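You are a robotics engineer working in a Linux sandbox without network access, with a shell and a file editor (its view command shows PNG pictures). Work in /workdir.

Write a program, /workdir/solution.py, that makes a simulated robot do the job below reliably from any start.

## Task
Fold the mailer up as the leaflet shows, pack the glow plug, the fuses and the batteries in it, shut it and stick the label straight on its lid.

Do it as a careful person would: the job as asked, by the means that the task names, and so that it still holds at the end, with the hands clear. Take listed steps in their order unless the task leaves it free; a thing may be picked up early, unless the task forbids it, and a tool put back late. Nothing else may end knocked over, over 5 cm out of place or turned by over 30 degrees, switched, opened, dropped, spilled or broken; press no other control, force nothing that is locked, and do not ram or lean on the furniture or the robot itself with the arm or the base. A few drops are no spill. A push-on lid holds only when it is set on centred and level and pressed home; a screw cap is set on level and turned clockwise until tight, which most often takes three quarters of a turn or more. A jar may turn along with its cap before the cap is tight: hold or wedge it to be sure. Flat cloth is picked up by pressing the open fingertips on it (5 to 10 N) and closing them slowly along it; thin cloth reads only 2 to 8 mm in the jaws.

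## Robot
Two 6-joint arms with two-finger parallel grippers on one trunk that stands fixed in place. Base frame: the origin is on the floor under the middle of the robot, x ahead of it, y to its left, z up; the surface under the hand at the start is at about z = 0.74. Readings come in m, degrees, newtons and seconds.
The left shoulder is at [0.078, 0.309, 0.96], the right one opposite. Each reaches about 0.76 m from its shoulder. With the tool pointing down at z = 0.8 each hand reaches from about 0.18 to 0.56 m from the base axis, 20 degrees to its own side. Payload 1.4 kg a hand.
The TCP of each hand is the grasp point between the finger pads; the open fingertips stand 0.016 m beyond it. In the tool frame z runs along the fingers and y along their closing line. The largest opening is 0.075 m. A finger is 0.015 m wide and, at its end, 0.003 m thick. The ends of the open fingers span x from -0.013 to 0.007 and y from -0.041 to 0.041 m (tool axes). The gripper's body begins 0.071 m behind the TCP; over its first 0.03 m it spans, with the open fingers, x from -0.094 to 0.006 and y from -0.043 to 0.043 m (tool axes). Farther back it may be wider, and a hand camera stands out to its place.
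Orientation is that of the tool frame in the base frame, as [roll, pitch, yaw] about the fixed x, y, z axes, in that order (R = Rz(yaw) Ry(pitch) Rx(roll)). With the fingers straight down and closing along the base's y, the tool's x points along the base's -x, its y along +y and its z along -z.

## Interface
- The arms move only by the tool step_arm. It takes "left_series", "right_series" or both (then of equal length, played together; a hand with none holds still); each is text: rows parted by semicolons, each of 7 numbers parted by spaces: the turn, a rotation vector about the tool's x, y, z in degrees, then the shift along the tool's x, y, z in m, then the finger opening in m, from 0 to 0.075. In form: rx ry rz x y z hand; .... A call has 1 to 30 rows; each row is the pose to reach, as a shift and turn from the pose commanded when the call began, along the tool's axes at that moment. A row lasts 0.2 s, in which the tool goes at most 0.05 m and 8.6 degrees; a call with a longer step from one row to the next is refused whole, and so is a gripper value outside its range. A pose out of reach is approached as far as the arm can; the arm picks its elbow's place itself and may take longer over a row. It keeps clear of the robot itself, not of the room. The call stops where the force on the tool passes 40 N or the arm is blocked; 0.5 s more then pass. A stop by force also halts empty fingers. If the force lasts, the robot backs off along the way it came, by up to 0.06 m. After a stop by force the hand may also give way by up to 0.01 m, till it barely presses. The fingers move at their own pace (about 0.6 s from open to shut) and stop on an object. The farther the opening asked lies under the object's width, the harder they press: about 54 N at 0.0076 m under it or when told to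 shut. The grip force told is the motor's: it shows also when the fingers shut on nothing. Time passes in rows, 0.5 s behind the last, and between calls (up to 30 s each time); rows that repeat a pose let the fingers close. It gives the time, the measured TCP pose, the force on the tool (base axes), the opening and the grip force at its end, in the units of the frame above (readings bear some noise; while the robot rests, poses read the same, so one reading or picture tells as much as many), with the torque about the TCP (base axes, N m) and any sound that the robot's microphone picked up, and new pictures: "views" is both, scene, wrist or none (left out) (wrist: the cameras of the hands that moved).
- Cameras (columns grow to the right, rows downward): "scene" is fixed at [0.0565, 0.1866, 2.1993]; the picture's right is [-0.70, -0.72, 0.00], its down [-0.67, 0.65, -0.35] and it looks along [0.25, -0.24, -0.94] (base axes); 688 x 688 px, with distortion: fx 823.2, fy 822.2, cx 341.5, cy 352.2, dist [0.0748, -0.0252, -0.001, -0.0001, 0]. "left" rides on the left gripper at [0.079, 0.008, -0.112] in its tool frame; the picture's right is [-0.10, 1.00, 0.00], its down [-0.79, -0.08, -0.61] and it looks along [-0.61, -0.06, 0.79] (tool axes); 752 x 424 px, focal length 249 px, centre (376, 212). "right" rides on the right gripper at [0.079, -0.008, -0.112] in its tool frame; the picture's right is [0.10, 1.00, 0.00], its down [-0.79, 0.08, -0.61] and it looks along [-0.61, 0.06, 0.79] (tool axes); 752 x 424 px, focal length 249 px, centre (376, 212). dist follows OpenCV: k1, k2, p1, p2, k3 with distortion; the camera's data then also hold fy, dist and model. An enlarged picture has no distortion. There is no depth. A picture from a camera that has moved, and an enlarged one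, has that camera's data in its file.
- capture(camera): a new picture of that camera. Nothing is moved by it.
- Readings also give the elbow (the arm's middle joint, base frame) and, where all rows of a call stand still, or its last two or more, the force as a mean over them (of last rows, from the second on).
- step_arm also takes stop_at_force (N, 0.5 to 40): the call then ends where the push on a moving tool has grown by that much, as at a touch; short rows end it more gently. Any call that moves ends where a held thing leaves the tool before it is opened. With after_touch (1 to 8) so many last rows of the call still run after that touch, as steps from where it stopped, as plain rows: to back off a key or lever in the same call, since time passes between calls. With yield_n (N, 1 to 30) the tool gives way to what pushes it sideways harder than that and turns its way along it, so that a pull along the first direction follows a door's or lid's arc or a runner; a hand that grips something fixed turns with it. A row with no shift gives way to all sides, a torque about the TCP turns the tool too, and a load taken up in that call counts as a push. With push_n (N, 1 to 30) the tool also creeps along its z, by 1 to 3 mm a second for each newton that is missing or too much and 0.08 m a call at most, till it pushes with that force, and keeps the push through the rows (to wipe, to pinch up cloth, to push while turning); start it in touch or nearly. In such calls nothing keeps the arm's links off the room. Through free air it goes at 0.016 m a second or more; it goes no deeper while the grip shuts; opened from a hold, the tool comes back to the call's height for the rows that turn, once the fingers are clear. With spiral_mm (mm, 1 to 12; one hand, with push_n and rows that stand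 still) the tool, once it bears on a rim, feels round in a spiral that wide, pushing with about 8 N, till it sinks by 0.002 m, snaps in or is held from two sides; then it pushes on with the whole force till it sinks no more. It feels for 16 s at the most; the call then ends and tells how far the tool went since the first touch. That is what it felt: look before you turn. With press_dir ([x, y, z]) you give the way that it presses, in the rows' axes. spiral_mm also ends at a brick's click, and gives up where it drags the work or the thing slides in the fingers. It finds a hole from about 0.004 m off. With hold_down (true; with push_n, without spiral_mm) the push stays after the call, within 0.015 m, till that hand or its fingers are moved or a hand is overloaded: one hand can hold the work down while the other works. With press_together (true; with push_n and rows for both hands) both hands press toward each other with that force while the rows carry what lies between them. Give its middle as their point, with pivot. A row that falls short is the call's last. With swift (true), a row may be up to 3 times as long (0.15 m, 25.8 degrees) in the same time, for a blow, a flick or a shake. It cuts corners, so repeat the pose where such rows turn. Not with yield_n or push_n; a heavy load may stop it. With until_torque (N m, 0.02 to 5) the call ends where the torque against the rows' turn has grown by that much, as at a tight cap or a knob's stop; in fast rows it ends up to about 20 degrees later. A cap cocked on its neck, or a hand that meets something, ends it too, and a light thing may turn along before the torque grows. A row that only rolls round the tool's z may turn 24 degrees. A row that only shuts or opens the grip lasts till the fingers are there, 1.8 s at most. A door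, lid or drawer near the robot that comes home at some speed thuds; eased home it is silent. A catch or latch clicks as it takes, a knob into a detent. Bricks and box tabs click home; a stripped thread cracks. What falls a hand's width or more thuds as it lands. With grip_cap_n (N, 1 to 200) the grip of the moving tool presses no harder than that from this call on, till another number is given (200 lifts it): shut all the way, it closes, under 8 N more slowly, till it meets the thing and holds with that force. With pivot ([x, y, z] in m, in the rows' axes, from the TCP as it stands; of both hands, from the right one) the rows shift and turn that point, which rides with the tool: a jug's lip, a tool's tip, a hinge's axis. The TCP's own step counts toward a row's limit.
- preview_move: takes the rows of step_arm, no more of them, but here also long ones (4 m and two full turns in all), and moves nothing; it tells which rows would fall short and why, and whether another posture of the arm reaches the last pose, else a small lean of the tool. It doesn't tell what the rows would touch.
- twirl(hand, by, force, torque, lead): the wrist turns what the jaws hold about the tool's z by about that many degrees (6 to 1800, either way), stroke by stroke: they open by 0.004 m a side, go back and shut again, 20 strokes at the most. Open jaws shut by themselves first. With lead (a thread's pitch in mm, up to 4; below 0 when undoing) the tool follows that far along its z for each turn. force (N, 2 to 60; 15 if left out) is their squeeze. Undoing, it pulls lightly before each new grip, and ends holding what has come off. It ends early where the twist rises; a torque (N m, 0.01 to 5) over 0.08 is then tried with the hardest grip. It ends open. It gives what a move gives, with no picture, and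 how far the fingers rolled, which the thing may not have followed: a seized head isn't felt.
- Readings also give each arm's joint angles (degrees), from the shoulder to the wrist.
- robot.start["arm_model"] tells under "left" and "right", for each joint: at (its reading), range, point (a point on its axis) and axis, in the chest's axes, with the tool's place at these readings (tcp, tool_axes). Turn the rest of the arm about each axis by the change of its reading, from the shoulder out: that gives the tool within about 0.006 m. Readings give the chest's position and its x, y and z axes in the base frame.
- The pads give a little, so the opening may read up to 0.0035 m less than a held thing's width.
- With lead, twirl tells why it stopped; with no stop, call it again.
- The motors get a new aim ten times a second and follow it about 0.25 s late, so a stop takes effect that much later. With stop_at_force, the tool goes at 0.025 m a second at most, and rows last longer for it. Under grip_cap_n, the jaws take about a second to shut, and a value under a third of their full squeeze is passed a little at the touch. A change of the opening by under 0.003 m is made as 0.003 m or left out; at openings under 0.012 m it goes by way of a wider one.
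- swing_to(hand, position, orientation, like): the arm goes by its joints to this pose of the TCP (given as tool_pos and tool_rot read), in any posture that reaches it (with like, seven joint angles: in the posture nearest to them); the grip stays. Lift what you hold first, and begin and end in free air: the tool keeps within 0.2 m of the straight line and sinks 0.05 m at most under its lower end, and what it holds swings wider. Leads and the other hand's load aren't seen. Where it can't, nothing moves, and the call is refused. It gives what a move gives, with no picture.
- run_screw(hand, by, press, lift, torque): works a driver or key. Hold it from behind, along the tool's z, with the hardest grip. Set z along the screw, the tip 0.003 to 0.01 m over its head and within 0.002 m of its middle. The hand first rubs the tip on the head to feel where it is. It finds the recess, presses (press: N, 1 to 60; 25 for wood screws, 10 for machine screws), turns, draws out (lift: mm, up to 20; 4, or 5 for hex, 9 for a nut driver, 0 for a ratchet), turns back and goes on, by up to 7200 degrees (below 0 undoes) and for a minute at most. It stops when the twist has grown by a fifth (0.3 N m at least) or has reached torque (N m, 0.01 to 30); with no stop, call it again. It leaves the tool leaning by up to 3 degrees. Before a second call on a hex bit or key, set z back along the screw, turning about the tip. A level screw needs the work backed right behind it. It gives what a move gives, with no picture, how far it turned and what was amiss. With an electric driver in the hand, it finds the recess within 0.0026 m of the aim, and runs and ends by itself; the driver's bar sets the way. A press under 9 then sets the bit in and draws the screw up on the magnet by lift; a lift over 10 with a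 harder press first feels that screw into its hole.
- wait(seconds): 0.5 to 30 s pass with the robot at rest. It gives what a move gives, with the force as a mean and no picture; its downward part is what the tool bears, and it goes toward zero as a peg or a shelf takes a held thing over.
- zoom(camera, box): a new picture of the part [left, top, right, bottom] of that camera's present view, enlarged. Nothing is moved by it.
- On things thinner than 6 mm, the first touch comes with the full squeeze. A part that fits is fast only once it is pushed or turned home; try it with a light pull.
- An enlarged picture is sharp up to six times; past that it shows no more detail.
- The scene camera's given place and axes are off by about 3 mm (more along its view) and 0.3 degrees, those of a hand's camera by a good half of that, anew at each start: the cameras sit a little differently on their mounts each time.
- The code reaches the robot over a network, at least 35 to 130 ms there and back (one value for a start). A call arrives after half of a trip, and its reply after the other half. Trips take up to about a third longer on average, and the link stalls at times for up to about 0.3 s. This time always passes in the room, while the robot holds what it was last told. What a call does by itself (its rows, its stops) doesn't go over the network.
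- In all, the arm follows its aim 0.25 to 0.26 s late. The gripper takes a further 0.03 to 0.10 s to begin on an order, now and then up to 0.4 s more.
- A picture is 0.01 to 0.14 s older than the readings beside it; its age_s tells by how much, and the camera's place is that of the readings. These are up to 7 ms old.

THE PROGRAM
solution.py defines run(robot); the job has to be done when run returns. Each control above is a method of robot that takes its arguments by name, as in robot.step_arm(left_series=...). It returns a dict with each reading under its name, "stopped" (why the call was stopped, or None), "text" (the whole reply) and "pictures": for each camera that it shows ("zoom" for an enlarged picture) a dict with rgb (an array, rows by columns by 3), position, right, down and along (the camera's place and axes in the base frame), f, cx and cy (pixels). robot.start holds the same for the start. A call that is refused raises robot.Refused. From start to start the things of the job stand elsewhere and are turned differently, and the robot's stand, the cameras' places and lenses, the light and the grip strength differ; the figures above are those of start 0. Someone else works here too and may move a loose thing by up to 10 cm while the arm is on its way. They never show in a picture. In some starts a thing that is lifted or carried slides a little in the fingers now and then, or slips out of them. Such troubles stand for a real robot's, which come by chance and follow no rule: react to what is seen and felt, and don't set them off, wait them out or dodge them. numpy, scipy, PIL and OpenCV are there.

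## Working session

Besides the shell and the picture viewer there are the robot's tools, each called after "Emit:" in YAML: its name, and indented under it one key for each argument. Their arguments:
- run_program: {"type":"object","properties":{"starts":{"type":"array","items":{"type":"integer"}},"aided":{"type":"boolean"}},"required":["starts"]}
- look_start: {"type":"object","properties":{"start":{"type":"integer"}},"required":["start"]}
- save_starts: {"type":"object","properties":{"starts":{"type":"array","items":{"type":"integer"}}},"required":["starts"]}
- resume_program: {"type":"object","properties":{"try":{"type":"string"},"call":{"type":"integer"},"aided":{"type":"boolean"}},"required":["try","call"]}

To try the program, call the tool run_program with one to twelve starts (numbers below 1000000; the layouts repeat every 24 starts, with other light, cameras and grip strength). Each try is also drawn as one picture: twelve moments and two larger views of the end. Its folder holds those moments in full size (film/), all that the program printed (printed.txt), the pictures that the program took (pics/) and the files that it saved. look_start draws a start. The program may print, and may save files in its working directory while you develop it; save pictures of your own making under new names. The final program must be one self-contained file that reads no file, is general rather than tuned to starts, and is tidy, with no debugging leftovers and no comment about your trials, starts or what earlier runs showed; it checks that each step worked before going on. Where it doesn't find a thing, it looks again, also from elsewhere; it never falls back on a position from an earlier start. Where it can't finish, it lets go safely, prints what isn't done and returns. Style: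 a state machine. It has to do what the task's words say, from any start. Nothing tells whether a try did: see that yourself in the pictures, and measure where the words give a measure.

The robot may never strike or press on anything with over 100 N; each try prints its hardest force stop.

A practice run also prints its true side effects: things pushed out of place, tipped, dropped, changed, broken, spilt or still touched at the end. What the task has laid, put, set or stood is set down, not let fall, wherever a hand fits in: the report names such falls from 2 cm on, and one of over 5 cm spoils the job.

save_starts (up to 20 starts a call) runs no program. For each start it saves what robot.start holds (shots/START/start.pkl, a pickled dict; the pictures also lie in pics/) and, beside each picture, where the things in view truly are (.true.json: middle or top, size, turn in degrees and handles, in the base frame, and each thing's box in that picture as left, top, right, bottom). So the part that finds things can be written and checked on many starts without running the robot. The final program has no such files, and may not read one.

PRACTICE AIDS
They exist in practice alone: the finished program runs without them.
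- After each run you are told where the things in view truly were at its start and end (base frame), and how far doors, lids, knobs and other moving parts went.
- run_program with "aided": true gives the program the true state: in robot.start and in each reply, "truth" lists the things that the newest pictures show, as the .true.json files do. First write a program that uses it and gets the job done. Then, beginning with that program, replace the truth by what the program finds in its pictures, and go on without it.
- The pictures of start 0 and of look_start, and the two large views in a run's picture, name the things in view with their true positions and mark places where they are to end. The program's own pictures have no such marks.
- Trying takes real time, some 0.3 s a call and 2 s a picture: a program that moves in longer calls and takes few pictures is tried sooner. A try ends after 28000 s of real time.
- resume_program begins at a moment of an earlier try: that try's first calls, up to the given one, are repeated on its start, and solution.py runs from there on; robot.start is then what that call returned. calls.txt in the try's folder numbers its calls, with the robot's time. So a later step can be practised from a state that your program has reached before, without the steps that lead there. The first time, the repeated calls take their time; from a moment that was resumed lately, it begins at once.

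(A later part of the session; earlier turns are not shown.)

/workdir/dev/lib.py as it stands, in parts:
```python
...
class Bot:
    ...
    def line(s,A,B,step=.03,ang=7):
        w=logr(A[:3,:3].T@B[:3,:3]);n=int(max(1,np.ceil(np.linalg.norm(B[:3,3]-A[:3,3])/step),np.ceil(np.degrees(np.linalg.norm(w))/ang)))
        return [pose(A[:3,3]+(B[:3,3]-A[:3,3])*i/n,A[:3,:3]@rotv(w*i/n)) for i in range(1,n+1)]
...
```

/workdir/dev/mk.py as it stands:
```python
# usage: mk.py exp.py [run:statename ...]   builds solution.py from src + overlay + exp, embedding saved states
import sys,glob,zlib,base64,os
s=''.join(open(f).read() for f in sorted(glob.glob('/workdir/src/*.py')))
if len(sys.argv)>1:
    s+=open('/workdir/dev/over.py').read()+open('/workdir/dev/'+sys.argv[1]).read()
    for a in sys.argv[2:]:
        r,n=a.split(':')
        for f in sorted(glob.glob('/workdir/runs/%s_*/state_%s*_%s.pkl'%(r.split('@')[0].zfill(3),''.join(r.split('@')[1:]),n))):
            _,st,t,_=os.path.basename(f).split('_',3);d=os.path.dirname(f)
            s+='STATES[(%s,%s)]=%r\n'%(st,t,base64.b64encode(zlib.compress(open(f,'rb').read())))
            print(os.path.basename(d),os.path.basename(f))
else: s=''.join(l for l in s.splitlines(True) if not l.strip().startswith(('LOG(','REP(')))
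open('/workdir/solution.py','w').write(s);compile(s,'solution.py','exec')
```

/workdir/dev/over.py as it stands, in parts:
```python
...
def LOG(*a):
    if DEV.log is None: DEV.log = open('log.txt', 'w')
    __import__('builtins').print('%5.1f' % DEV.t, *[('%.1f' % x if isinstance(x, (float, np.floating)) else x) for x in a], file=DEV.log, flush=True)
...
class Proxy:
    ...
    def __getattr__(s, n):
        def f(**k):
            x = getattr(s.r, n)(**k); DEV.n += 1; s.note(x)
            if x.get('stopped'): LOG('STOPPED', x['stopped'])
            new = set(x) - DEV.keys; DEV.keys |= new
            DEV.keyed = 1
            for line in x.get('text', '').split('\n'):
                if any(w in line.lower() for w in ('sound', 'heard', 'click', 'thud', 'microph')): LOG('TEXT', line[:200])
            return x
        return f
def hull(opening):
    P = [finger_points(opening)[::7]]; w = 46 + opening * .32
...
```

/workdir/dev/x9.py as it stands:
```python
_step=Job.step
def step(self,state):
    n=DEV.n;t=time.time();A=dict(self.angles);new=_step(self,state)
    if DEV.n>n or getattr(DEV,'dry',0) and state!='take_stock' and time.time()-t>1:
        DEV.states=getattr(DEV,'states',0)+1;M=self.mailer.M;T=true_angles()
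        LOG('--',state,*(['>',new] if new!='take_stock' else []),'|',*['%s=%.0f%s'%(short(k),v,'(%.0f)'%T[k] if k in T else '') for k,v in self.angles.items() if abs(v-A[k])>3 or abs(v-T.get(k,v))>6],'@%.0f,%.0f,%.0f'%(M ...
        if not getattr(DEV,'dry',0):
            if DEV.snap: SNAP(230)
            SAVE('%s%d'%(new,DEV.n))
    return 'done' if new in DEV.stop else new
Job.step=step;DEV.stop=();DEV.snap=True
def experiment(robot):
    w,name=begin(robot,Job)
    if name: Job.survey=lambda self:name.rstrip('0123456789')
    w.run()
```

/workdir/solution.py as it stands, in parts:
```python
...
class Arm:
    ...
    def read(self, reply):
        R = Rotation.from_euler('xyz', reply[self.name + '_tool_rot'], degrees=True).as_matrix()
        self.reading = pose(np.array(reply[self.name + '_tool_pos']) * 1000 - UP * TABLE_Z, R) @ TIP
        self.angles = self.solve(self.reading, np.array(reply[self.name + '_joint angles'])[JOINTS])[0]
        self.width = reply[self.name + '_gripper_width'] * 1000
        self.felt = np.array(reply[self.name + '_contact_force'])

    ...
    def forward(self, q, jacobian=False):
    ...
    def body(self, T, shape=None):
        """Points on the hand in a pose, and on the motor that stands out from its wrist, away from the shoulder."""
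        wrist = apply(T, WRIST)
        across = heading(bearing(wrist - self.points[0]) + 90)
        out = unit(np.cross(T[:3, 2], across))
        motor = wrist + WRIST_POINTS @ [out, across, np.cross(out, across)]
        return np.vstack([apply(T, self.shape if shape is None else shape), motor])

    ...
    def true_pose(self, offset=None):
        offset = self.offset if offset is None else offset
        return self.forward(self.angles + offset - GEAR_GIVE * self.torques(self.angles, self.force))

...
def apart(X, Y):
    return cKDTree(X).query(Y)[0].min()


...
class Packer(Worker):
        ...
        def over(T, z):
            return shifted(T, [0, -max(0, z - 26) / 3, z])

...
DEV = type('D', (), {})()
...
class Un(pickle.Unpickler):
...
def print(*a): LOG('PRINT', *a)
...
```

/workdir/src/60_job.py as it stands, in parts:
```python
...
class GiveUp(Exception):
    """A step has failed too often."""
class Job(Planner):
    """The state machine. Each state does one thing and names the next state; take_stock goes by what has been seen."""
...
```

View /workdir/runs/054_start31/film.png

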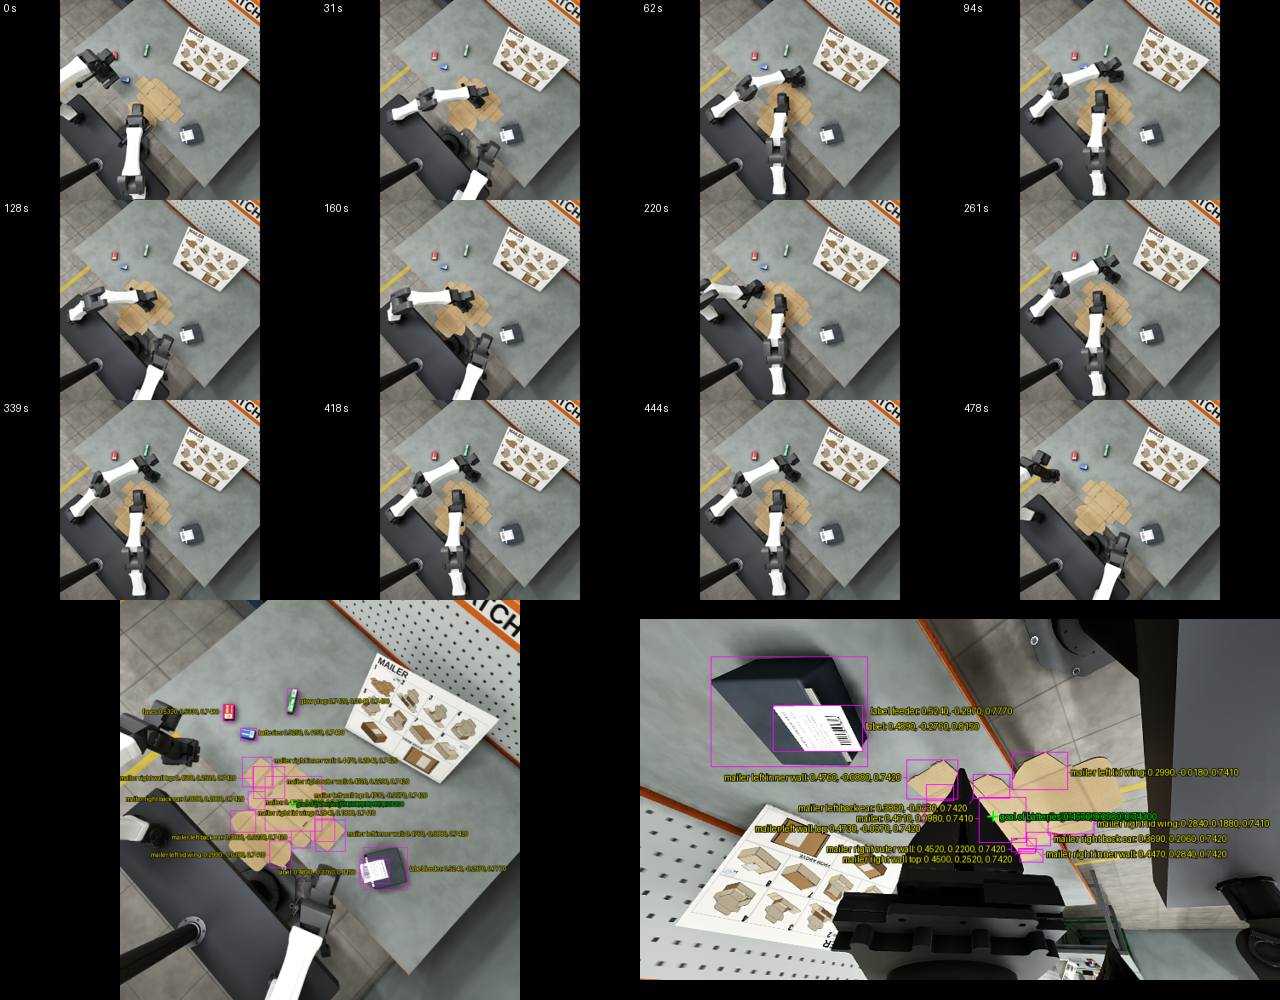

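```bash
cd /workdir; cat > dev/ob.py <<'EOF'
# usage: ob.py RUNDIR N  -> loads tracker k from obs/N.pkl
import sys,os,pickle,io,numpy as np
G={};exec(compile(open('/workdir/runs/%s/solution.py'%sys.argv[1]).read(),'solution.py','exec'),G);globals().update({k:v for k,v in G.items() if k!='print'})
DEV.robot=None
def load(n): return Un(open('/workdir/runs/%s/obs/%03d.pkl'%(sys.argv[1],n),'rb')).load()
if __name__=='__main__':
  for n in map(int,sys.argv[2:]):
    k,pics,live=load(n)
    for a in k.rig.arms.values():
        print(n,a.name,'true',a.true_pose()[:3,3],'aim',a.forward(a.aim)[:3,3],'q',a.angles+a.offset,'aim',a.aim,'cmd',a.command[:3,3])
    l,r=k.rig.arms.values();print('apart',apart(l.body(l.command),r.body(r.command)),l.low,l.high)
EOF
python3 dev/ob.py 054_start51 10; python3 dev/ob.py 054_start27 7 8 9 10 2>&1 | cut -c1-220;  grep -n -e see -e STOP runs/054_start27/log.txt | head -14 | cut -c1-100; python3 - <<'EOF'
from PIL import Image
import glob
fs=['/workdir/runs/054_start51/pics/078_scene.png']
print(sorted(glob.glob('/workdir/runs/054_start51/film/*')))
EOF
```

```text
10 left true [389.   81.3  85.5] aim [400.5  81.2  90. ] q [ 32.7  25.  106.1  31.5  95.   29.3] aim [ 32.7  20.3 114.2  18.5  90.   -0. ] cmd [407.4  83.   96. ]
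10 right true [568.5 -76.7 149.1] aim [572.9 -35.1  90. ] q [ 22.6  66.1  19.8  74.1  78.4 -35.6] aim [ 25.1  64.5  37.7  54.2  76.5 -28. ] cmd [585.2 -34.3  86.5]
apart 117.33973892009132 [-148.  -88.    2.  -88.    2. -118.] [173. 118. 175.  88. 178. 118.]
7 left true [436.6  81.1  92.5] aim [427.4  84.9  89.2] q [ 30.3  23.3 110.7  15.1  90.3   0.4] aim [ 30.4  23.3 110.6  17.6  90.1   0.2] cmd [439.9  85.  103.8]
7 right true [350.3 -71.4  86.7] aim [343.8 -78.6  84. ] q [ 39.1  21.3 111.1  31.3  86.8 -20.6] aim [ 38.7  21.5 111.2  33.1  86.4 -20.4] cmd [353.  -68.7  97. ]
apart 63.70268505427495 [-148.  -88.    2.  -88.    2. -118.] [173. 118. 175.  88. 178. 118.]
8 left true [351.9 304.   92.2] aim [351.9 305.2  90. ] q [  1.6  -2.4 140.4  15.7  97.1  13.9] aim [  1.3  -1.9 140.6  15.2  97.1  14.1] cmd [351.9 312.   93.8]
8 right true [393.2 101.4  91. ] aim [397.7 100.5  90. ] q [50.4 43.9 76.1 33.  90.1 -0.3] aim [49.9 44.5 75.2 33.3 90.  -0. ] cmd [395.5 117.8  91. ]
apart 94.33812001251619 [-148.  -88.    2.  -88.    2. -118.] [173. 118. 175.  88. 178. 118.]
9 left true [583.5 193.1  83.5] aim [581.8 197.9  83.7] q [  6.3  50.9  65.6  43.5  63.6 -52.3] aim [  5.9  50.4  66.3  43.5  63.9 -52.3] cmd [583.5 200.  100.3]
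9 right true [390.7 102.1  88. ] aim [390.9  99.3  86.8] q [50.4 43.6 77.3 31.8 89.5 -0. ] aim [50.2 44.  76.6 33.  89.6 -0.2] cmd [384.1 120.9 108.3]
apart 113.37847174193911 [-148.  -88.    2.  -88.    2. -118.] [173. 118. 175.  88. 178. 118.]
10 left true [344.3 305.4  88.6] aim [349.2 306.5  90. ] q [ -3.9  -2.  140.4  17.5  81.1 -18. ] aim [ -4.1  -2.3 140.9  15.7  81.4 -17.3] cmd [348.6 311.5  92.9]
10 right true [399.8 104.3  92.2] aim [396.3 102.   90. ] q [50.  44.6 74.9 32.7 90.   0. ] aim [50.1 44.5 75.1 33.3 90.  -0. ] cmd [401.4 117.4  95. ]
apart 83.42597916526334 [-148.  -88.    2.  -88.    2. -118.] [173. 118. 175.  88. 178. 118.]
1:  0.0   see1 s ok 526/33 d-2,-0,-1
2:  0.0   see2 lr ok 765/65 d-2,1,-0
7:  4.0   see3 lr ok 543/79 d-1,-0,0
13: 11.8   see4 lr ok 592/23 d0,0,-0
17: 22.0   see5 lr ok 628/38 d12,6,1
21: 27.4   see6 lr ok 684/53 d0,-0,-0
27: 41.9   see7 lr ok 657/18 d-33,9,11
31: 45.1   see8 lr ok 560/39 d-1,-2,0
37: 64.1   see9 lr ok 568/20 d-32,-23,69
41: 68.2   see10 lr ok 759/24 d-0,-1,0
43: 74.6 STOPPED stopped in row 4 (left hand): the force on the tool passed its limit at 40 N (the r
46: 82.6   see11 lr ok 748/49 d-1,2,1
54: 87.8   see12 lr ok 521/36 d1,-0,-0
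56: 94.0 STOPPED stopped in row 3 (left hand): the force on the tool passed its limit at 40 N (the r
['/workdir/runs/054_start51/film/00_0s.png', '/workdir/runs/054_start51/film/01_20s.png', '/workdir/runs/054_start51/film/02_47s.png', '/workdir/runs/054_start51/film/03_67s.png', '/workdir/runs/054_start51/film/04_86s.png', '/workdir/runs/054_start51/film/05_104s.png', '/workdir/runs/054_start51/film/06_116s.png', '/workdir/runs/054_start51/film/07_142s.png', '/workdir/runs/054_start51/film/08_167s.png', '/workdir/runs/054_start51/film/09_192s.png', '/workdir/runs/054_start51/film/10_230s.png', '/workdir/runs/054_start51/film/11_245s.png']
```

```bash
cd /workdir; ls runs/054_start27/film/; python3 - <<'EOF'
from PIL import Image
import glob
fs=['/workdir/runs/054_start51/film/03_67s.png','/workdir/runs/054_start51/film/05_104s.png']+sorted(glob.glob('/workdir/runs/054_start27/film/*'))[3:5]
ims=[Image.open(f).convert('RGB') for f in fs];print([i.size for i in ims],fs)
o=Image.new('RGB',(1200,1000))
for k,i in enumerate(ims):
    w,h=i.size;o.paste(i.crop((0,int(h*.12),int(w*.84),int(h*.82))).resize((600,500)),(k%2*600,k//2*500))
o.save('dev/a.png')
EOF
```

```text
00_0s.png
01_20s.png
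02_39s.png
03_59s.png
04_76s.png
05_90s.png
06_111s.png
07_127s.png
08_145s.png
09_170s.png
10_197s.png
11_218s.png
[(640, 400), (640, 400), (640, 400), (640, 400)] ['/workdir/runs/054_start51/film/03_67s.png', '/workdir/runs/054_start51/film/05_104s.png', '/workdir/runs/054_start27/film/03_59s.png', '/workdir/runs/054_start27/film/04_76s.png']
```

View /workdir/dev/a.png

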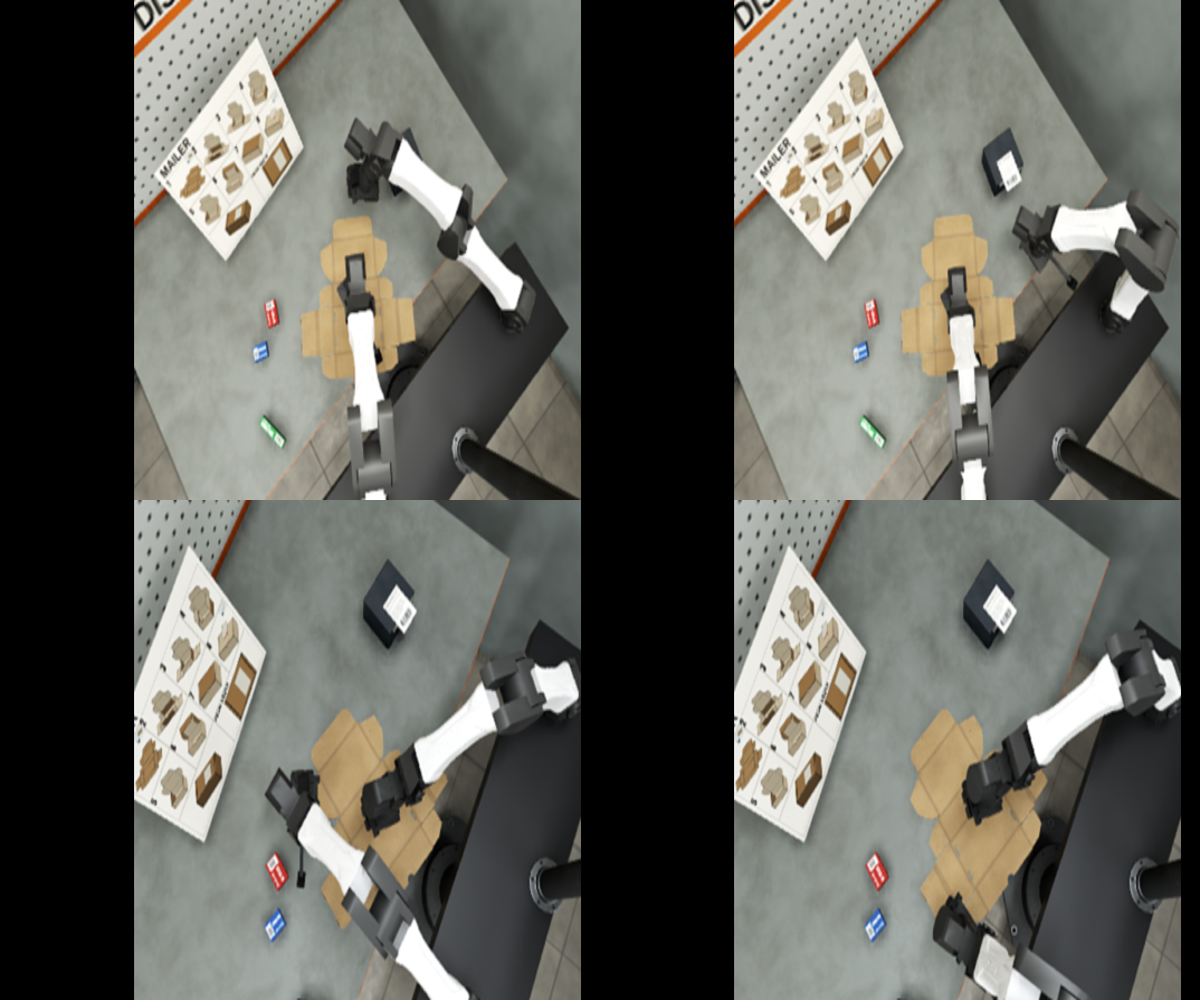

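```bash
cd /workdir; python3 - <<'EOF'
s=open('dev/over.py').read()
s=s.replace("""            for line in x.get('text', '').split('\\n'):
                if any(w in line.lower() for w in ('sound', 'heard', 'click', 'thud', 'microph')): LOG('TEXT', line[:200])
""","""            for line in x.get('text', '').split('\\n') if n in ('step_arm', 'swing_to') else ():
                if line.strip() and not line.startswith(('t:', 'left_', 'right_', 'chest', 'stopped')) and (getattr(DEV, 'alltext', 0) or not re.match(r'(played|ran|all) ', line)): LOG('TEXT', line[:300])
            if new and DEV.n > 1 and getattr(DEV, 'alltext', 0): LOG('KEYS', {k: x[k] for k in new if k not in ('text', 'pictures', 'truth') and not k.startswith(('left_', 'right_'))})
""")
open('dev/over.py','w').write(s)
EOF
cp dev/x9.py dev/x11.py; cat >> dev/x11.py <<'EOF'
DEV.alltext=1
def _stop(self,*a): raise GiveUp('test over')
Job.land=_stop;Job.leave=lambda s:None
EOF
python3 dev/mk.py x11.py 54@51:take_stock49
```

```text
054_start51 state_51_621_take_stock49.pkl
```

Emit:
resume_program:
  try: "054_start51"
  call: 49
  aided: true

```text
start 51: the program ran to its end; ended at 70 s after 5 calls; force stops 0; side effects: order mailer is still touched; picture: runs/055_start51/film.png
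truly, at the start (base frame, m): mailer middle [0.463, 0.122, 0.741], turned -92.0 degrees; glow plug middle [0.383, 0.494, 0.749], turned -162.0 degrees; mailer inside top [0.467, 0.122, 0.743], turned -92.0 degrees; fuses middle [0.605, 0.341, 0.748], turned -20.0 degrees; batteries middle [0.557, 0.425, 0.748], turned 69.0 degrees; label middle [0.534, -0.277, 0.815], turned -101.0 degrees; mailer right front ear middle [0.375, 0.01, 0.741], turned to -0.0 degrees (shut 90.0, open 0.0); mailer front wall middle [0.377, 0.125, 0.741], turned to 0.0 degrees (shut 90.0, open 0.0); mailer right outer wall middle [0.459, 0.0, 0.741], turned to -0.0 degrees (shut 90.0, open 0.0); mailer right wall top middle [0.458, -0.032, 0.741], turned to 0.0 degrees (shut 90.0, open 0.0); mailer right inner wall middle [0.457, -0.064, 0.741], turned to 0.0 degrees (shut 90.0, open 0.0); mailer left front ear middle [0.382, 0.24, 0.741], turned to -0.0 degrees (shut 90.0, open 0.0); mailer right back ear middle [0.543, 0.005, 0.741], turned to 0.0 degrees (shut 90.0, open 0.0); mailer left inner wall middle [0.468, 0.309, 0.741], turned to 0.0 degrees (shut 90.0, open 0.0); mailer left wall top middle [0.467, 0.277, 0.741], turned to 0.0 degrees (shut 90.0, open 0.0); mailer left outer wall middle [0.466, 0.245, 0.741], turned to -0.0 degrees (shut 90.0, open 0.0)
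truly, at the end (base frame, m): mailer middle [0.373, 0.105, 0.741], turned -124.0 degrees; glow plug middle [0.383, 0.494, 0.749], turned -162.0 degrees; mailer inside top [0.376, 0.103, 0.743], turned -124.0 degrees; fuses middle [0.605, 0.341, 0.748], turned -20.0 degrees; batteries middle [0.557, 0.425, 0.748], turned 69.0 degrees; label middle [0.534, -0.277, 0.815], turned -101.0 degrees; mailer back wall middle [0.444, 0.058, 0.742], turned to 0.0 degrees (shut 90.0, open 0.0); mailer front wall middle [0.302, 0.153, 0.742], turned to 0.0 degrees (shut 90.0, open 0.0); mailer right outer wall middle [0.305, 0.004, 0.742], turned to 0.0 degrees (shut 90.0, open 0.0); mailer right back ear middle [0.379, -0.037, 0.742], turned to 0.0 degrees (shut 90.0, open 0.0); mailer right front ear middle [0.239, 0.057, 0.742], turned to 0.0 degrees (shut 90.0, open 0.0); mailer right wall top middle [0.287, -0.023, 0.742], turned to 0.0 degrees (shut 90.0, open 0.0); mailer left outer wall middle [0.441, 0.207, 0.742], turned to 0.0 degrees (shut 90.0, open 0.0); mailer left back ear middle [0.507, 0.154, 0.742], turned to 0.0 degrees (shut 90.0, open 0.0); mailer left front ear middle [0.367, 0.248, 0.742], turned to 0.0 degrees (shut 90.0, open 0.0); mailer lid middle [0.514, 0.011, 0.742], turned to -0.0 degrees (shut 90.0, open 0.0)
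truly, parts that move: mailer right front ear turns from 90 (shut) to 0 (open) degrees: -0 at the start, -0 to -0 on the way, 0 at the end; mailer front wall turns from 90 (shut) to 0 (open) degrees: 0 at the start, 0 to 0 on the way, 0 at the end; mailer right outer wall turns from 90 (shut) to 0 (open) degrees: -0 at the start, -0 to -0 on the way, 0 at the end; mailer right wall top turns from 90 (shut) to 0 (open) degrees: 0 at the start, 0 to 0 on the way, 0 at the end; mailer right inner wall turns from 90 (shut) to 0 (open) degrees: 0 at the start, 0 to 0 on the way, 0 at the end; mailer left front ear turns from 90 (shut) to 0 (open) degrees: -0 at the start, -0 to -0 on the way, 0 at the end; mailer right back ear turns from 90 (shut) to 0 (open) degrees: 0 at the start, 0 to 0 on the way, 0 at the end; mailer left inner wall turns from 90 (shut) to 0 (open) degrees: 0 at the start, 0 to 0 on the way, 0 at the end
```

```bash
cd /workdir; cut -c1-400 runs/055*/log.txt | head -30
```

```text
 62.7 resumed (51, 621) take_stock49
 62.7 move [367.3 103.6] -124.0 -> [405. 120.] 180.0
 62.7 grip right [  0.  248.    5.5] 0 12 12
 66.5 TEXT right hand out of reach, approached as far as the arm can: row 12 (row 12: the arm can't take that pose from this posture; short by 0.006 m and 0.0 degrees)
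 66.5 TEXT left joints allow a turn about the tool's z of: [150.0, -90.0]
 66.5 TEXT right joints allow a turn about the tool's z of: [0.0, 0.0]
 66.5 KEYS {'chest position': [0.0002, 0.0001, 0.9598], 'chest axes': [[1.0, 0.0, 0.0], [0.0, 1.0, 0.0], [0.0, 0.0, 1.0]], 'right hand out of reach, approached as far as the arm can': "row 12 (row 12: the arm can't take that pose from this posture; short by 0.006 m and 0.0 degrees)", 'stopped': None, "left joints allow a turn about the tool's z of": [150.0, -90.0], "right joints allow a turn about
 66.5 KEYS {'taken': ''}
 66.5   see10 lr ok 737/31 d2,1,0
 68.7 TEXT left joints allow a turn about the tool's z of: [160.0, -80.0]
 69.7 TEXT left joints allow a turn about the tool's z of: [150.0, -90.0]
 69.7 hold l [21.9  9.1  4.2] aim [ 0.  40.   5.5] F [-0.6 -1.5  5.6] |  @373,105,-124 t0
 69.7 PRINT Stopped: test over
 69.7 PRINT Not done: raising the front and the back wall
 69.7 PRINT Not done: folding the ears in
 69.7 PRINT Not done: rolling the side walls in
 69.7 PRINT Not done: packing the goods
 69.7 PRINT Not done: folding the wings of the lid
 69.7 PRINT Not done: folding the tuck flap
 69.7 PRINT Not done: shutting the lid
 69.7 PRINT Not done: peeling the label off
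 69.7 PRINT Not done: laying the label on the lid
 69.7 PRINT Not done: sticking the label down straight
```

```bash
cd /workdir; wc -l src/*; cat src/00_geom.py src/10_arm.py
```

```text
   121 src/00_geom.py
   265 src/10_arm.py
    99 src/20_model.py
   315 src/30_vision.py
   131 src/35_things.py
   350 src/38_moves.py
   440 src/40_skills.py
   231 src/45_goods.py
   147 src/50_plan.py
   314 src/60_job.py
  2413 total
"""Folds a roll-end mailer, packs three cartons in it, shuts it and labels it.

Lengths are in millimetres, angles in degrees and forces in newtons; heights count from the table top.
The mailer's frame has its origin under the middle of the base, +y towards the lid and +x to the right.
A hand's pose is that of the middle of its fingertips, with the tool's axes.
"""
import re
from collections import Counter

import cv2
import numpy as np
from scipy.ndimage import map_coordinates
from scipy.spatial import cKDTree
from scipy.spatial.transform import Rotation

TABLE_Z = 740.0
UP = np.array([0.0, 0.0, 1.0])
HANDS = ('left', 'right')


class Trouble(Exception):
    """A step did not go as it should."""


# ---------------------------------------------------------------- geometry

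def sin(a):
    return np.sin(np.radians(a))


def cos(a):
    return np.cos(np.radians(a))


def wrap(a, period=360):
    return (a + period / 2) % period - period / 2


def unit(v):
    return np.asarray(v, float) / np.linalg.norm(v)


def heading(a):
    return np.array([cos(a), sin(a), 0.0])


def bearing(v):
    return np.degrees(np.arctan2(v[1], v[0]))


def turn(v):
    """Rotation matrix of a rotation vector."""
    return cv2.Rodrigues(np.radians(np.asarray(v, float)))[0]


def turn_of(R):
    return np.degrees(Rotation.from_matrix(R).as_rotvec())


def pose(p=(0, 0, 0), R=None):
    T = np.eye(4)
    T[:3, 3] = p
    if R is not None:
        T[:3, :3] = R
    return T


def flat_pose(x, y, yaw):
    return pose([x, y, 0], turn(UP * yaw))


def inv(T):
    return pose(-T[:3, :3].T @ T[:3, 3], T[:3, :3].T)


def apply(T, X):
    return np.asarray(X, float) @ T[:3, :3].T + T[:3, 3]


def shifted(T, v):
    return pose(T[:3, 3] + v, T[:3, :3])


def blend(A, B, t):
    return pose(A[:3, 3] + (B[:3, 3] - A[:3, 3]) * t, A[:3, :3] @ turn(turn_of(A[:3, :3].T @ B[:3, :3]) * t))


def gap(A, B):
    """Distance and angle between two poses."""
    return np.linalg.norm(A[:3, 3] - B[:3, 3]), np.linalg.norm(turn_of(A[:3, :3].T @ B[:3, :3]))


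def rigid(axes):
    u, _, v = np.linalg.svd(np.array(axes, float).T)
    return u @ v


def attitude(camera, *leans):
    """Fingers down and the camera at a bearing; then the hand's top leans, by (bearing, angle) in turn."""
    R = np.column_stack([heading(camera), heading(camera - 90), -UP])
    for towards, angle in leans:
        R = turn(heading(towards + 90) * angle) @ R
    return R


def rectangle(x0, x1, y0, y1):
    return np.array([(x0, y0), (x1, y0), (x1, y1), (x0, y1)], float)


def outside(outline, X):
    """How far points lie outside a convex, anticlockwise outline (negative: inside)."""
    edge = np.roll(outline, -1, 0) - outline
    normal = np.c_[edge[:, 1], -edge[:, 0]] / np.linalg.norm(edge, axis=1)[:, None]
    return (X[..., :2] @ normal.T - (outline * normal).sum(1)).max(-1)


def slope(f, x, h=0.05):
    """Jacobian by differences."""
    y = f(x)
    return np.array([(f(x + h * e) - y) / h for e in np.eye(len(x))]).T


# ---------------------------------------------------------------- arms

JOINTS = [0, 1, 3, 4, 5, 6]
TIP = pose([1, 0, 16])                                            # the fingertips, seen from the TCP
SERVO_GIVE = np.degrees(1 / np.array([80, 80, 80, 13, 13, 10.0]))   # degrees per N m
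GEAR_GIVE = np.array([0.08, 0.065, 0.065, 0.2, 0.2, 0.2])         # the part that the readings miss
FRICTION = np.array([0.45, 1.1, 0.85, 0.65, 0.65, 0.65])          # how far a joint trails its command
SAG = np.array([0, -0.14, -0.03, 0, 0, 0])
NO_FORCE = np.zeros(3)
OPEN = 75


def finger_points(opening=0.0):
    """Points on the two fingers, in the hand's frame."""
    points = []
    for z in np.arange(0, -72, -1.5):
        back = np.interp(z, [-71, -51, 0], [-96, -56, -6])
        thick = np.interp(z, [-76, -26, -16, 0], [25, 8, 6, 3])
        points += [(x, s * (opening / 2 + t), z) for x in np.linspace(back, 6, 5) for t in (0, thick) for s in (1, -1)]
    return np.array(points)


SHUT_FINGERS = finger_points()
HAND_POINTS = np.vstack([
    SHUT_FINGERS[::7],
    [(x, y, z) for x in np.linspace(-95, 5, 8) for y in np.linspace(-46, 46, 7) for z in (-87, -106)],      # body
    [(30 * cos(a) - 45, 30 * sin(a), -z) for a in range(0, 360, 45) for z in range(120, 241, 20)],         # motor
    [(x, y, z) for x in range(0, 101, 20) for y in (-22, 0, 22) for z in (-124, -150)]])                   # camera
UPPER_POINTS = HAND_POINTS[HAND_POINTS[:, 2] < -30]
WRIST = np.array([-45, 0, -185])
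WRIST_POINTS = np.array([(x, 32 * cos(a), 32 * sin(a)) for a in range(0, 360, 30) for x in (40, 56, 72, 88)])


def standing(R, x, y, z=0.0, opening=0.0):
    """The pose in which the lowest point of the fingers is at height z."""
    return pose([x, y, z - (finger_points(opening)[:20] @ R[2]).min()], R)


class Arm:
    """Kinematics of one arm, what it was last told, and where it truly is."""

    def __init__(self, name, start):
        model = start['arm_model'][name]
        chest = np.array(start['chest position']) * 1000 - UP * TABLE_Z
        self.name = name
        self.side = 1 if name == 'left' else -1
        self.zero = np.array(model['at'])[JOINTS]
        self.low, self.high = np.array(model['range'])[JOINTS].T
        self.points = np.array(model['point'])[JOINTS] * 1000 + chest
        self.axes = np.array([unit(a) for a in np.array(model['axis'])[JOINTS]])
        self.end = pose(np.array(model['tcp']) * 1000 + chest, rigid(model['tool_axes'])) @ TIP
        self.offset = np.zeros(6)       # true joint angles less their readings
        self.trim = np.zeros(6)         # added to the command to take out what is left of the friction
        self.sense = np.zeros(6)        # the way each joint last moved
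        self.force = NO_FORCE
        self.shape = HAND_POINTS        # with those of what it carries
        self.read(start)
        self.opening = min(self.width, OPEN)
        self.resign()

    def read(self, reply):
        R = Rotation.from_euler('xyz', reply[self.name + '_tool_rot'], degrees=True).as_matrix()
        self.reading = pose(np.array(reply[self.name + '_tool_pos']) * 1000 - UP * TABLE_Z, R) @ TIP
        self.angles = self.solve(self.reading, np.array(reply[self.name + '_joint angles'])[JOINTS])[0]
        self.width = reply[self.name + '_gripper_width'] * 1000
        self.felt = np.array(reply[self.name + '_contact_force'])

    def resign(self):
        """After a stop the robot holds the pose that it reads."""
        self.command, self.force, self.trim = self.reading, NO_FORCE, np.zeros(6)
        self.aim = self.angles + self.offset

    def forward(self, q, jacobian=False):
        T, points, axes = np.eye(4), [], []
        for point, axis, angle in zip(self.points, self.axes, q - self.zero):
            points.append(apply(T, point))
            axes.append(T[:3, :3] @ axis)
            R = turn(axis * angle)
            T = T @ pose(point - R @ point, R)
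        T = T @ self.end
        if not jacobian:
            return T
        return T, np.vstack([np.radians(np.cross(axes, T[:3, 3] - points).T), np.transpose(axes)])

    def solve(self, T, q):
        """Joint angles for a pose, from a guess, and by how much they miss it."""
        weight = np.array([1, 1, 1, 3, 3, 3.0])
        for _ in range(40):
            F, J = self.forward(q, True)
            error = np.r_[T[:3, 3] - F[:3, 3], turn_of(T[:3, :3] @ F[:3, :3].T)] * weight
            if np.abs(error).max() < 0.02:
                break
            J = J * weight[:, None]
            step = J.T @ np.linalg.solve(J @ J.T + 0.03 * np.eye(6), error)
            last, q = q, np.clip(q + step * min(1, 25 / np.abs(step).max()), self.low, self.high)
            if np.abs(q - last).max() < 1e-3:
                break
        return q, np.linalg.norm(error)

    def posture(self, T):
        """Joint angles for a pose anywhere, or None if it is out of reach."""
        swing = bearing(T[:3, 3] - self.points[0])
        roll = wrap(swing + 180 - bearing(T[:3, 0]))
        q, miss = self.solve(T, np.array([-self.side * swing, 45, 75, 50, 90, -self.side * np.clip(roll, -110, 110)]))
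        return q if miss < 1 and (q > self.low + 2).all() and (q < self.high - 2).all() else None

    def body(self, T, shape=None):
        """Points on the hand in a pose, and on the motor that stands out from its wrist, away from the shoulder."""
        wrist = apply(T, WRIST)
        across = heading(bearing(wrist - self.points[0]) + 90)
        out = unit(np.cross(T[:3, 2], across))
        motor = wrist + WRIST_POINTS @ [out, across, np.cross(out, across)]
        return np.vstack([apply(T, self.shape if shape is None else shape), motor])

    def torques(self, q, force):
        return np.degrees(self.forward(q, True)[1][:3].T @ force) / 1000

    def true_pose(self, offset=None):
        offset = self.offset if offset is None else offset
        return self.forward(self.angles + offset - GEAR_GIVE * self.torques(self.angles, self.force))

    def order(self, q, force):
        """The pose to command so that the joints come to q while the fingertips push with this force."""
        self.sense = np.clip(self.sense + (q - self.aim) / 0.05, -1, 1)
        self.trim = self.trim * np.exp(-np.abs(q - self.aim).max() / 20)
        self.aim, self.force = q, force
        lead = FRICTION * self.sense + SAG + self.trim + (SERVO_GIVE + GEAR_GIVE) * self.torques(q, force)
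        return self.forward(np.clip(q - self.offset + lead, self.low, self.high))


class Path:
    """Rows of one hand: joint angles, the force to push with and the opening."""

    def __init__(self, arm):
        self.arm, self.rows = arm, []
        self.q, self.force, self.opening = arm.aim, arm.force, arm.opening

    @property
    def pose(self):
        return self.arm.forward(self.q)

    def add(self, q, force):
        self.q, self.force = q, force
        self.rows.append((q, force, self.opening))

    def to(self, T, force=NO_FORCE, step=30, rows=1):
        """In a straight line."""
        A, before = self.pose, self.force
        distance, angle = gap(A, T)
        n = int(max(rows, np.ceil(distance / step), np.ceil(angle / 7)))
        for t in np.arange(1, n + 1) / n:
            q, miss = self.arm.solve(blend(A, T, t), self.q)
            if miss > 12:
                raise Trouble('the %s hand cannot reach its place' % self.arm.name)
            self.add(q, before + (force - before) * t)
        return self

    def by(self, v, **options):
        return self.to(shifted(self.pose, v), **options)

    def swing(self, T):
        """By the joints, through free air."""
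        start, goal = self.q, self.arm.posture(T)
        if goal is None:
            raise Trouble('the %s hand cannot reach its place' % self.arm.name)
        distance, angle = gap(self.pose, T)
        n = int(max(1, np.ceil(distance / 38), np.ceil(angle / 7), np.ceil(np.abs(goal - start).max() / 9)))
        for t in np.arange(1, n + 1) / n:
            self.add(start + (goal - start) * t, NO_FORCE)
        return self

    def grip(self, opening):
        self.opening = min(opening, OPEN)
        return self

    def dwell(self, rows=1):
        for _ in range(rows):
            self.add(self.q, self.force)
        return self


class Rig:
    """The robot: plays paths and takes pictures."""

    def __init__(self, robot):
        self.robot = robot
        self.arms = {name: Arm(name, robot.start) for name in HANDS}
        self.clicks = 0

    def take(self, reply):
        for arm in self.arms.values():
            if arm.name + '_tool_pos' in reply:
                arm.read(reply)
        self.clicks += str(reply.get('heard')).count('click')
        return reply

    def play(self, *paths, loaded=False, **options):
        """Plays the paths together. Raises Trouble if the robot stops on the way or, when loaded, loses its load."""
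        n = max(len(p.rows) for p in paths)
        arms = [p.dwell(n - len(p.rows)).arm for p in paths]
        rows = [[(p.arm.order(*p.rows[i][:2]), p.rows[i][2]) for p in paths] for i in range(n)]
        while rows:
            rows = self.short_steps(arms, rows)
            chunk = rows[:30]
            series = {arm.name + '_series': '; '.join(self.row_text(arm, *row[k]) for row in chunk)
                      for k, arm in enumerate(arms)}
            stopped = self.take(self.robot.step_arm(**series, **options))['stopped']
            if stopped and 'left the tool' in stopped and not loaded:
                rows = rows[int(re.search(r'\d+', stopped).group()):] or rows[-1:]
                for arm in arms:
                    arm.command = arm.reading
                continue
            for arm, (T, opening) in zip(arms, chunk[-1]):
                arm.command, arm.opening = T, opening
            if stopped:
                for arm in arms:
                    arm.resign()
                raise Trouble(stopped)
            rows = rows[30:]

    @staticmethod
    def short_steps(arms, rows):
        """The same rows, with more between those that lie too far apart."""
        steps, last = [], [arm.command for arm in arms]
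        for row in rows:
            parts = max(int(max(d / 44, a / 8)) + 1 for d, a in map(gap, last, [T for T, _ in row]))
            for t in np.arange(1, parts + 1) / parts:
                steps.append([(blend(A, B, t), opening) for A, (B, opening) in zip(last, row)])
            last = [T for T, _ in row]
        return steps

    @staticmethod
    def row_text(arm, T, opening):
        D = TIP @ inv(arm.command) @ T @ inv(TIP)
        return ' '.join('%.5f' % v for v in np.r_[turn_of(D[:3, :3]), D[:3, 3] / 1000, opening / 1000])

    def swing_to(self, arm, T):
        """Moves a hand to a pose by the robot's own means, which also tells what it is commanded to."""
        tool = T @ inv(TIP)
        self.take(self.robot.swing_to(
            hand=arm.name, position=((tool[:3, 3] + UP * TABLE_Z) / 1000).tolist(),
            orientation=Rotation.from_matrix(tool[:3, :3]).as_euler('xyz', degrees=True).tolist(),
            like=np.insert(arm.posture(T), 2, 0).tolist()))
        arm.resign()
        arm.command = T

    def settle(self, arm, T, within=1.5, tries=3):
        """Brings a free hand that is near a pose onto it."""
        for _ in range(tries):
            if gap(arm.true_pose(), T)[0] <= within:
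                break
            goal = arm.solve(T, arm.aim)[0]
            lag = arm.aim - (arm.angles + arm.offset)
            arm.trim = np.clip(arm.trim + 0.8 * lag, -1.5, 1.5)
            path = Path(arm)
            path.add(goal, NO_FORCE)
            self.play(path)

    def wait(self, seconds):
        self.take(self.robot.wait(seconds=seconds))

    def picture(self, camera):
        return Picture(self.take(self.robot.capture(camera=camera))['pictures'][camera], camera)
```

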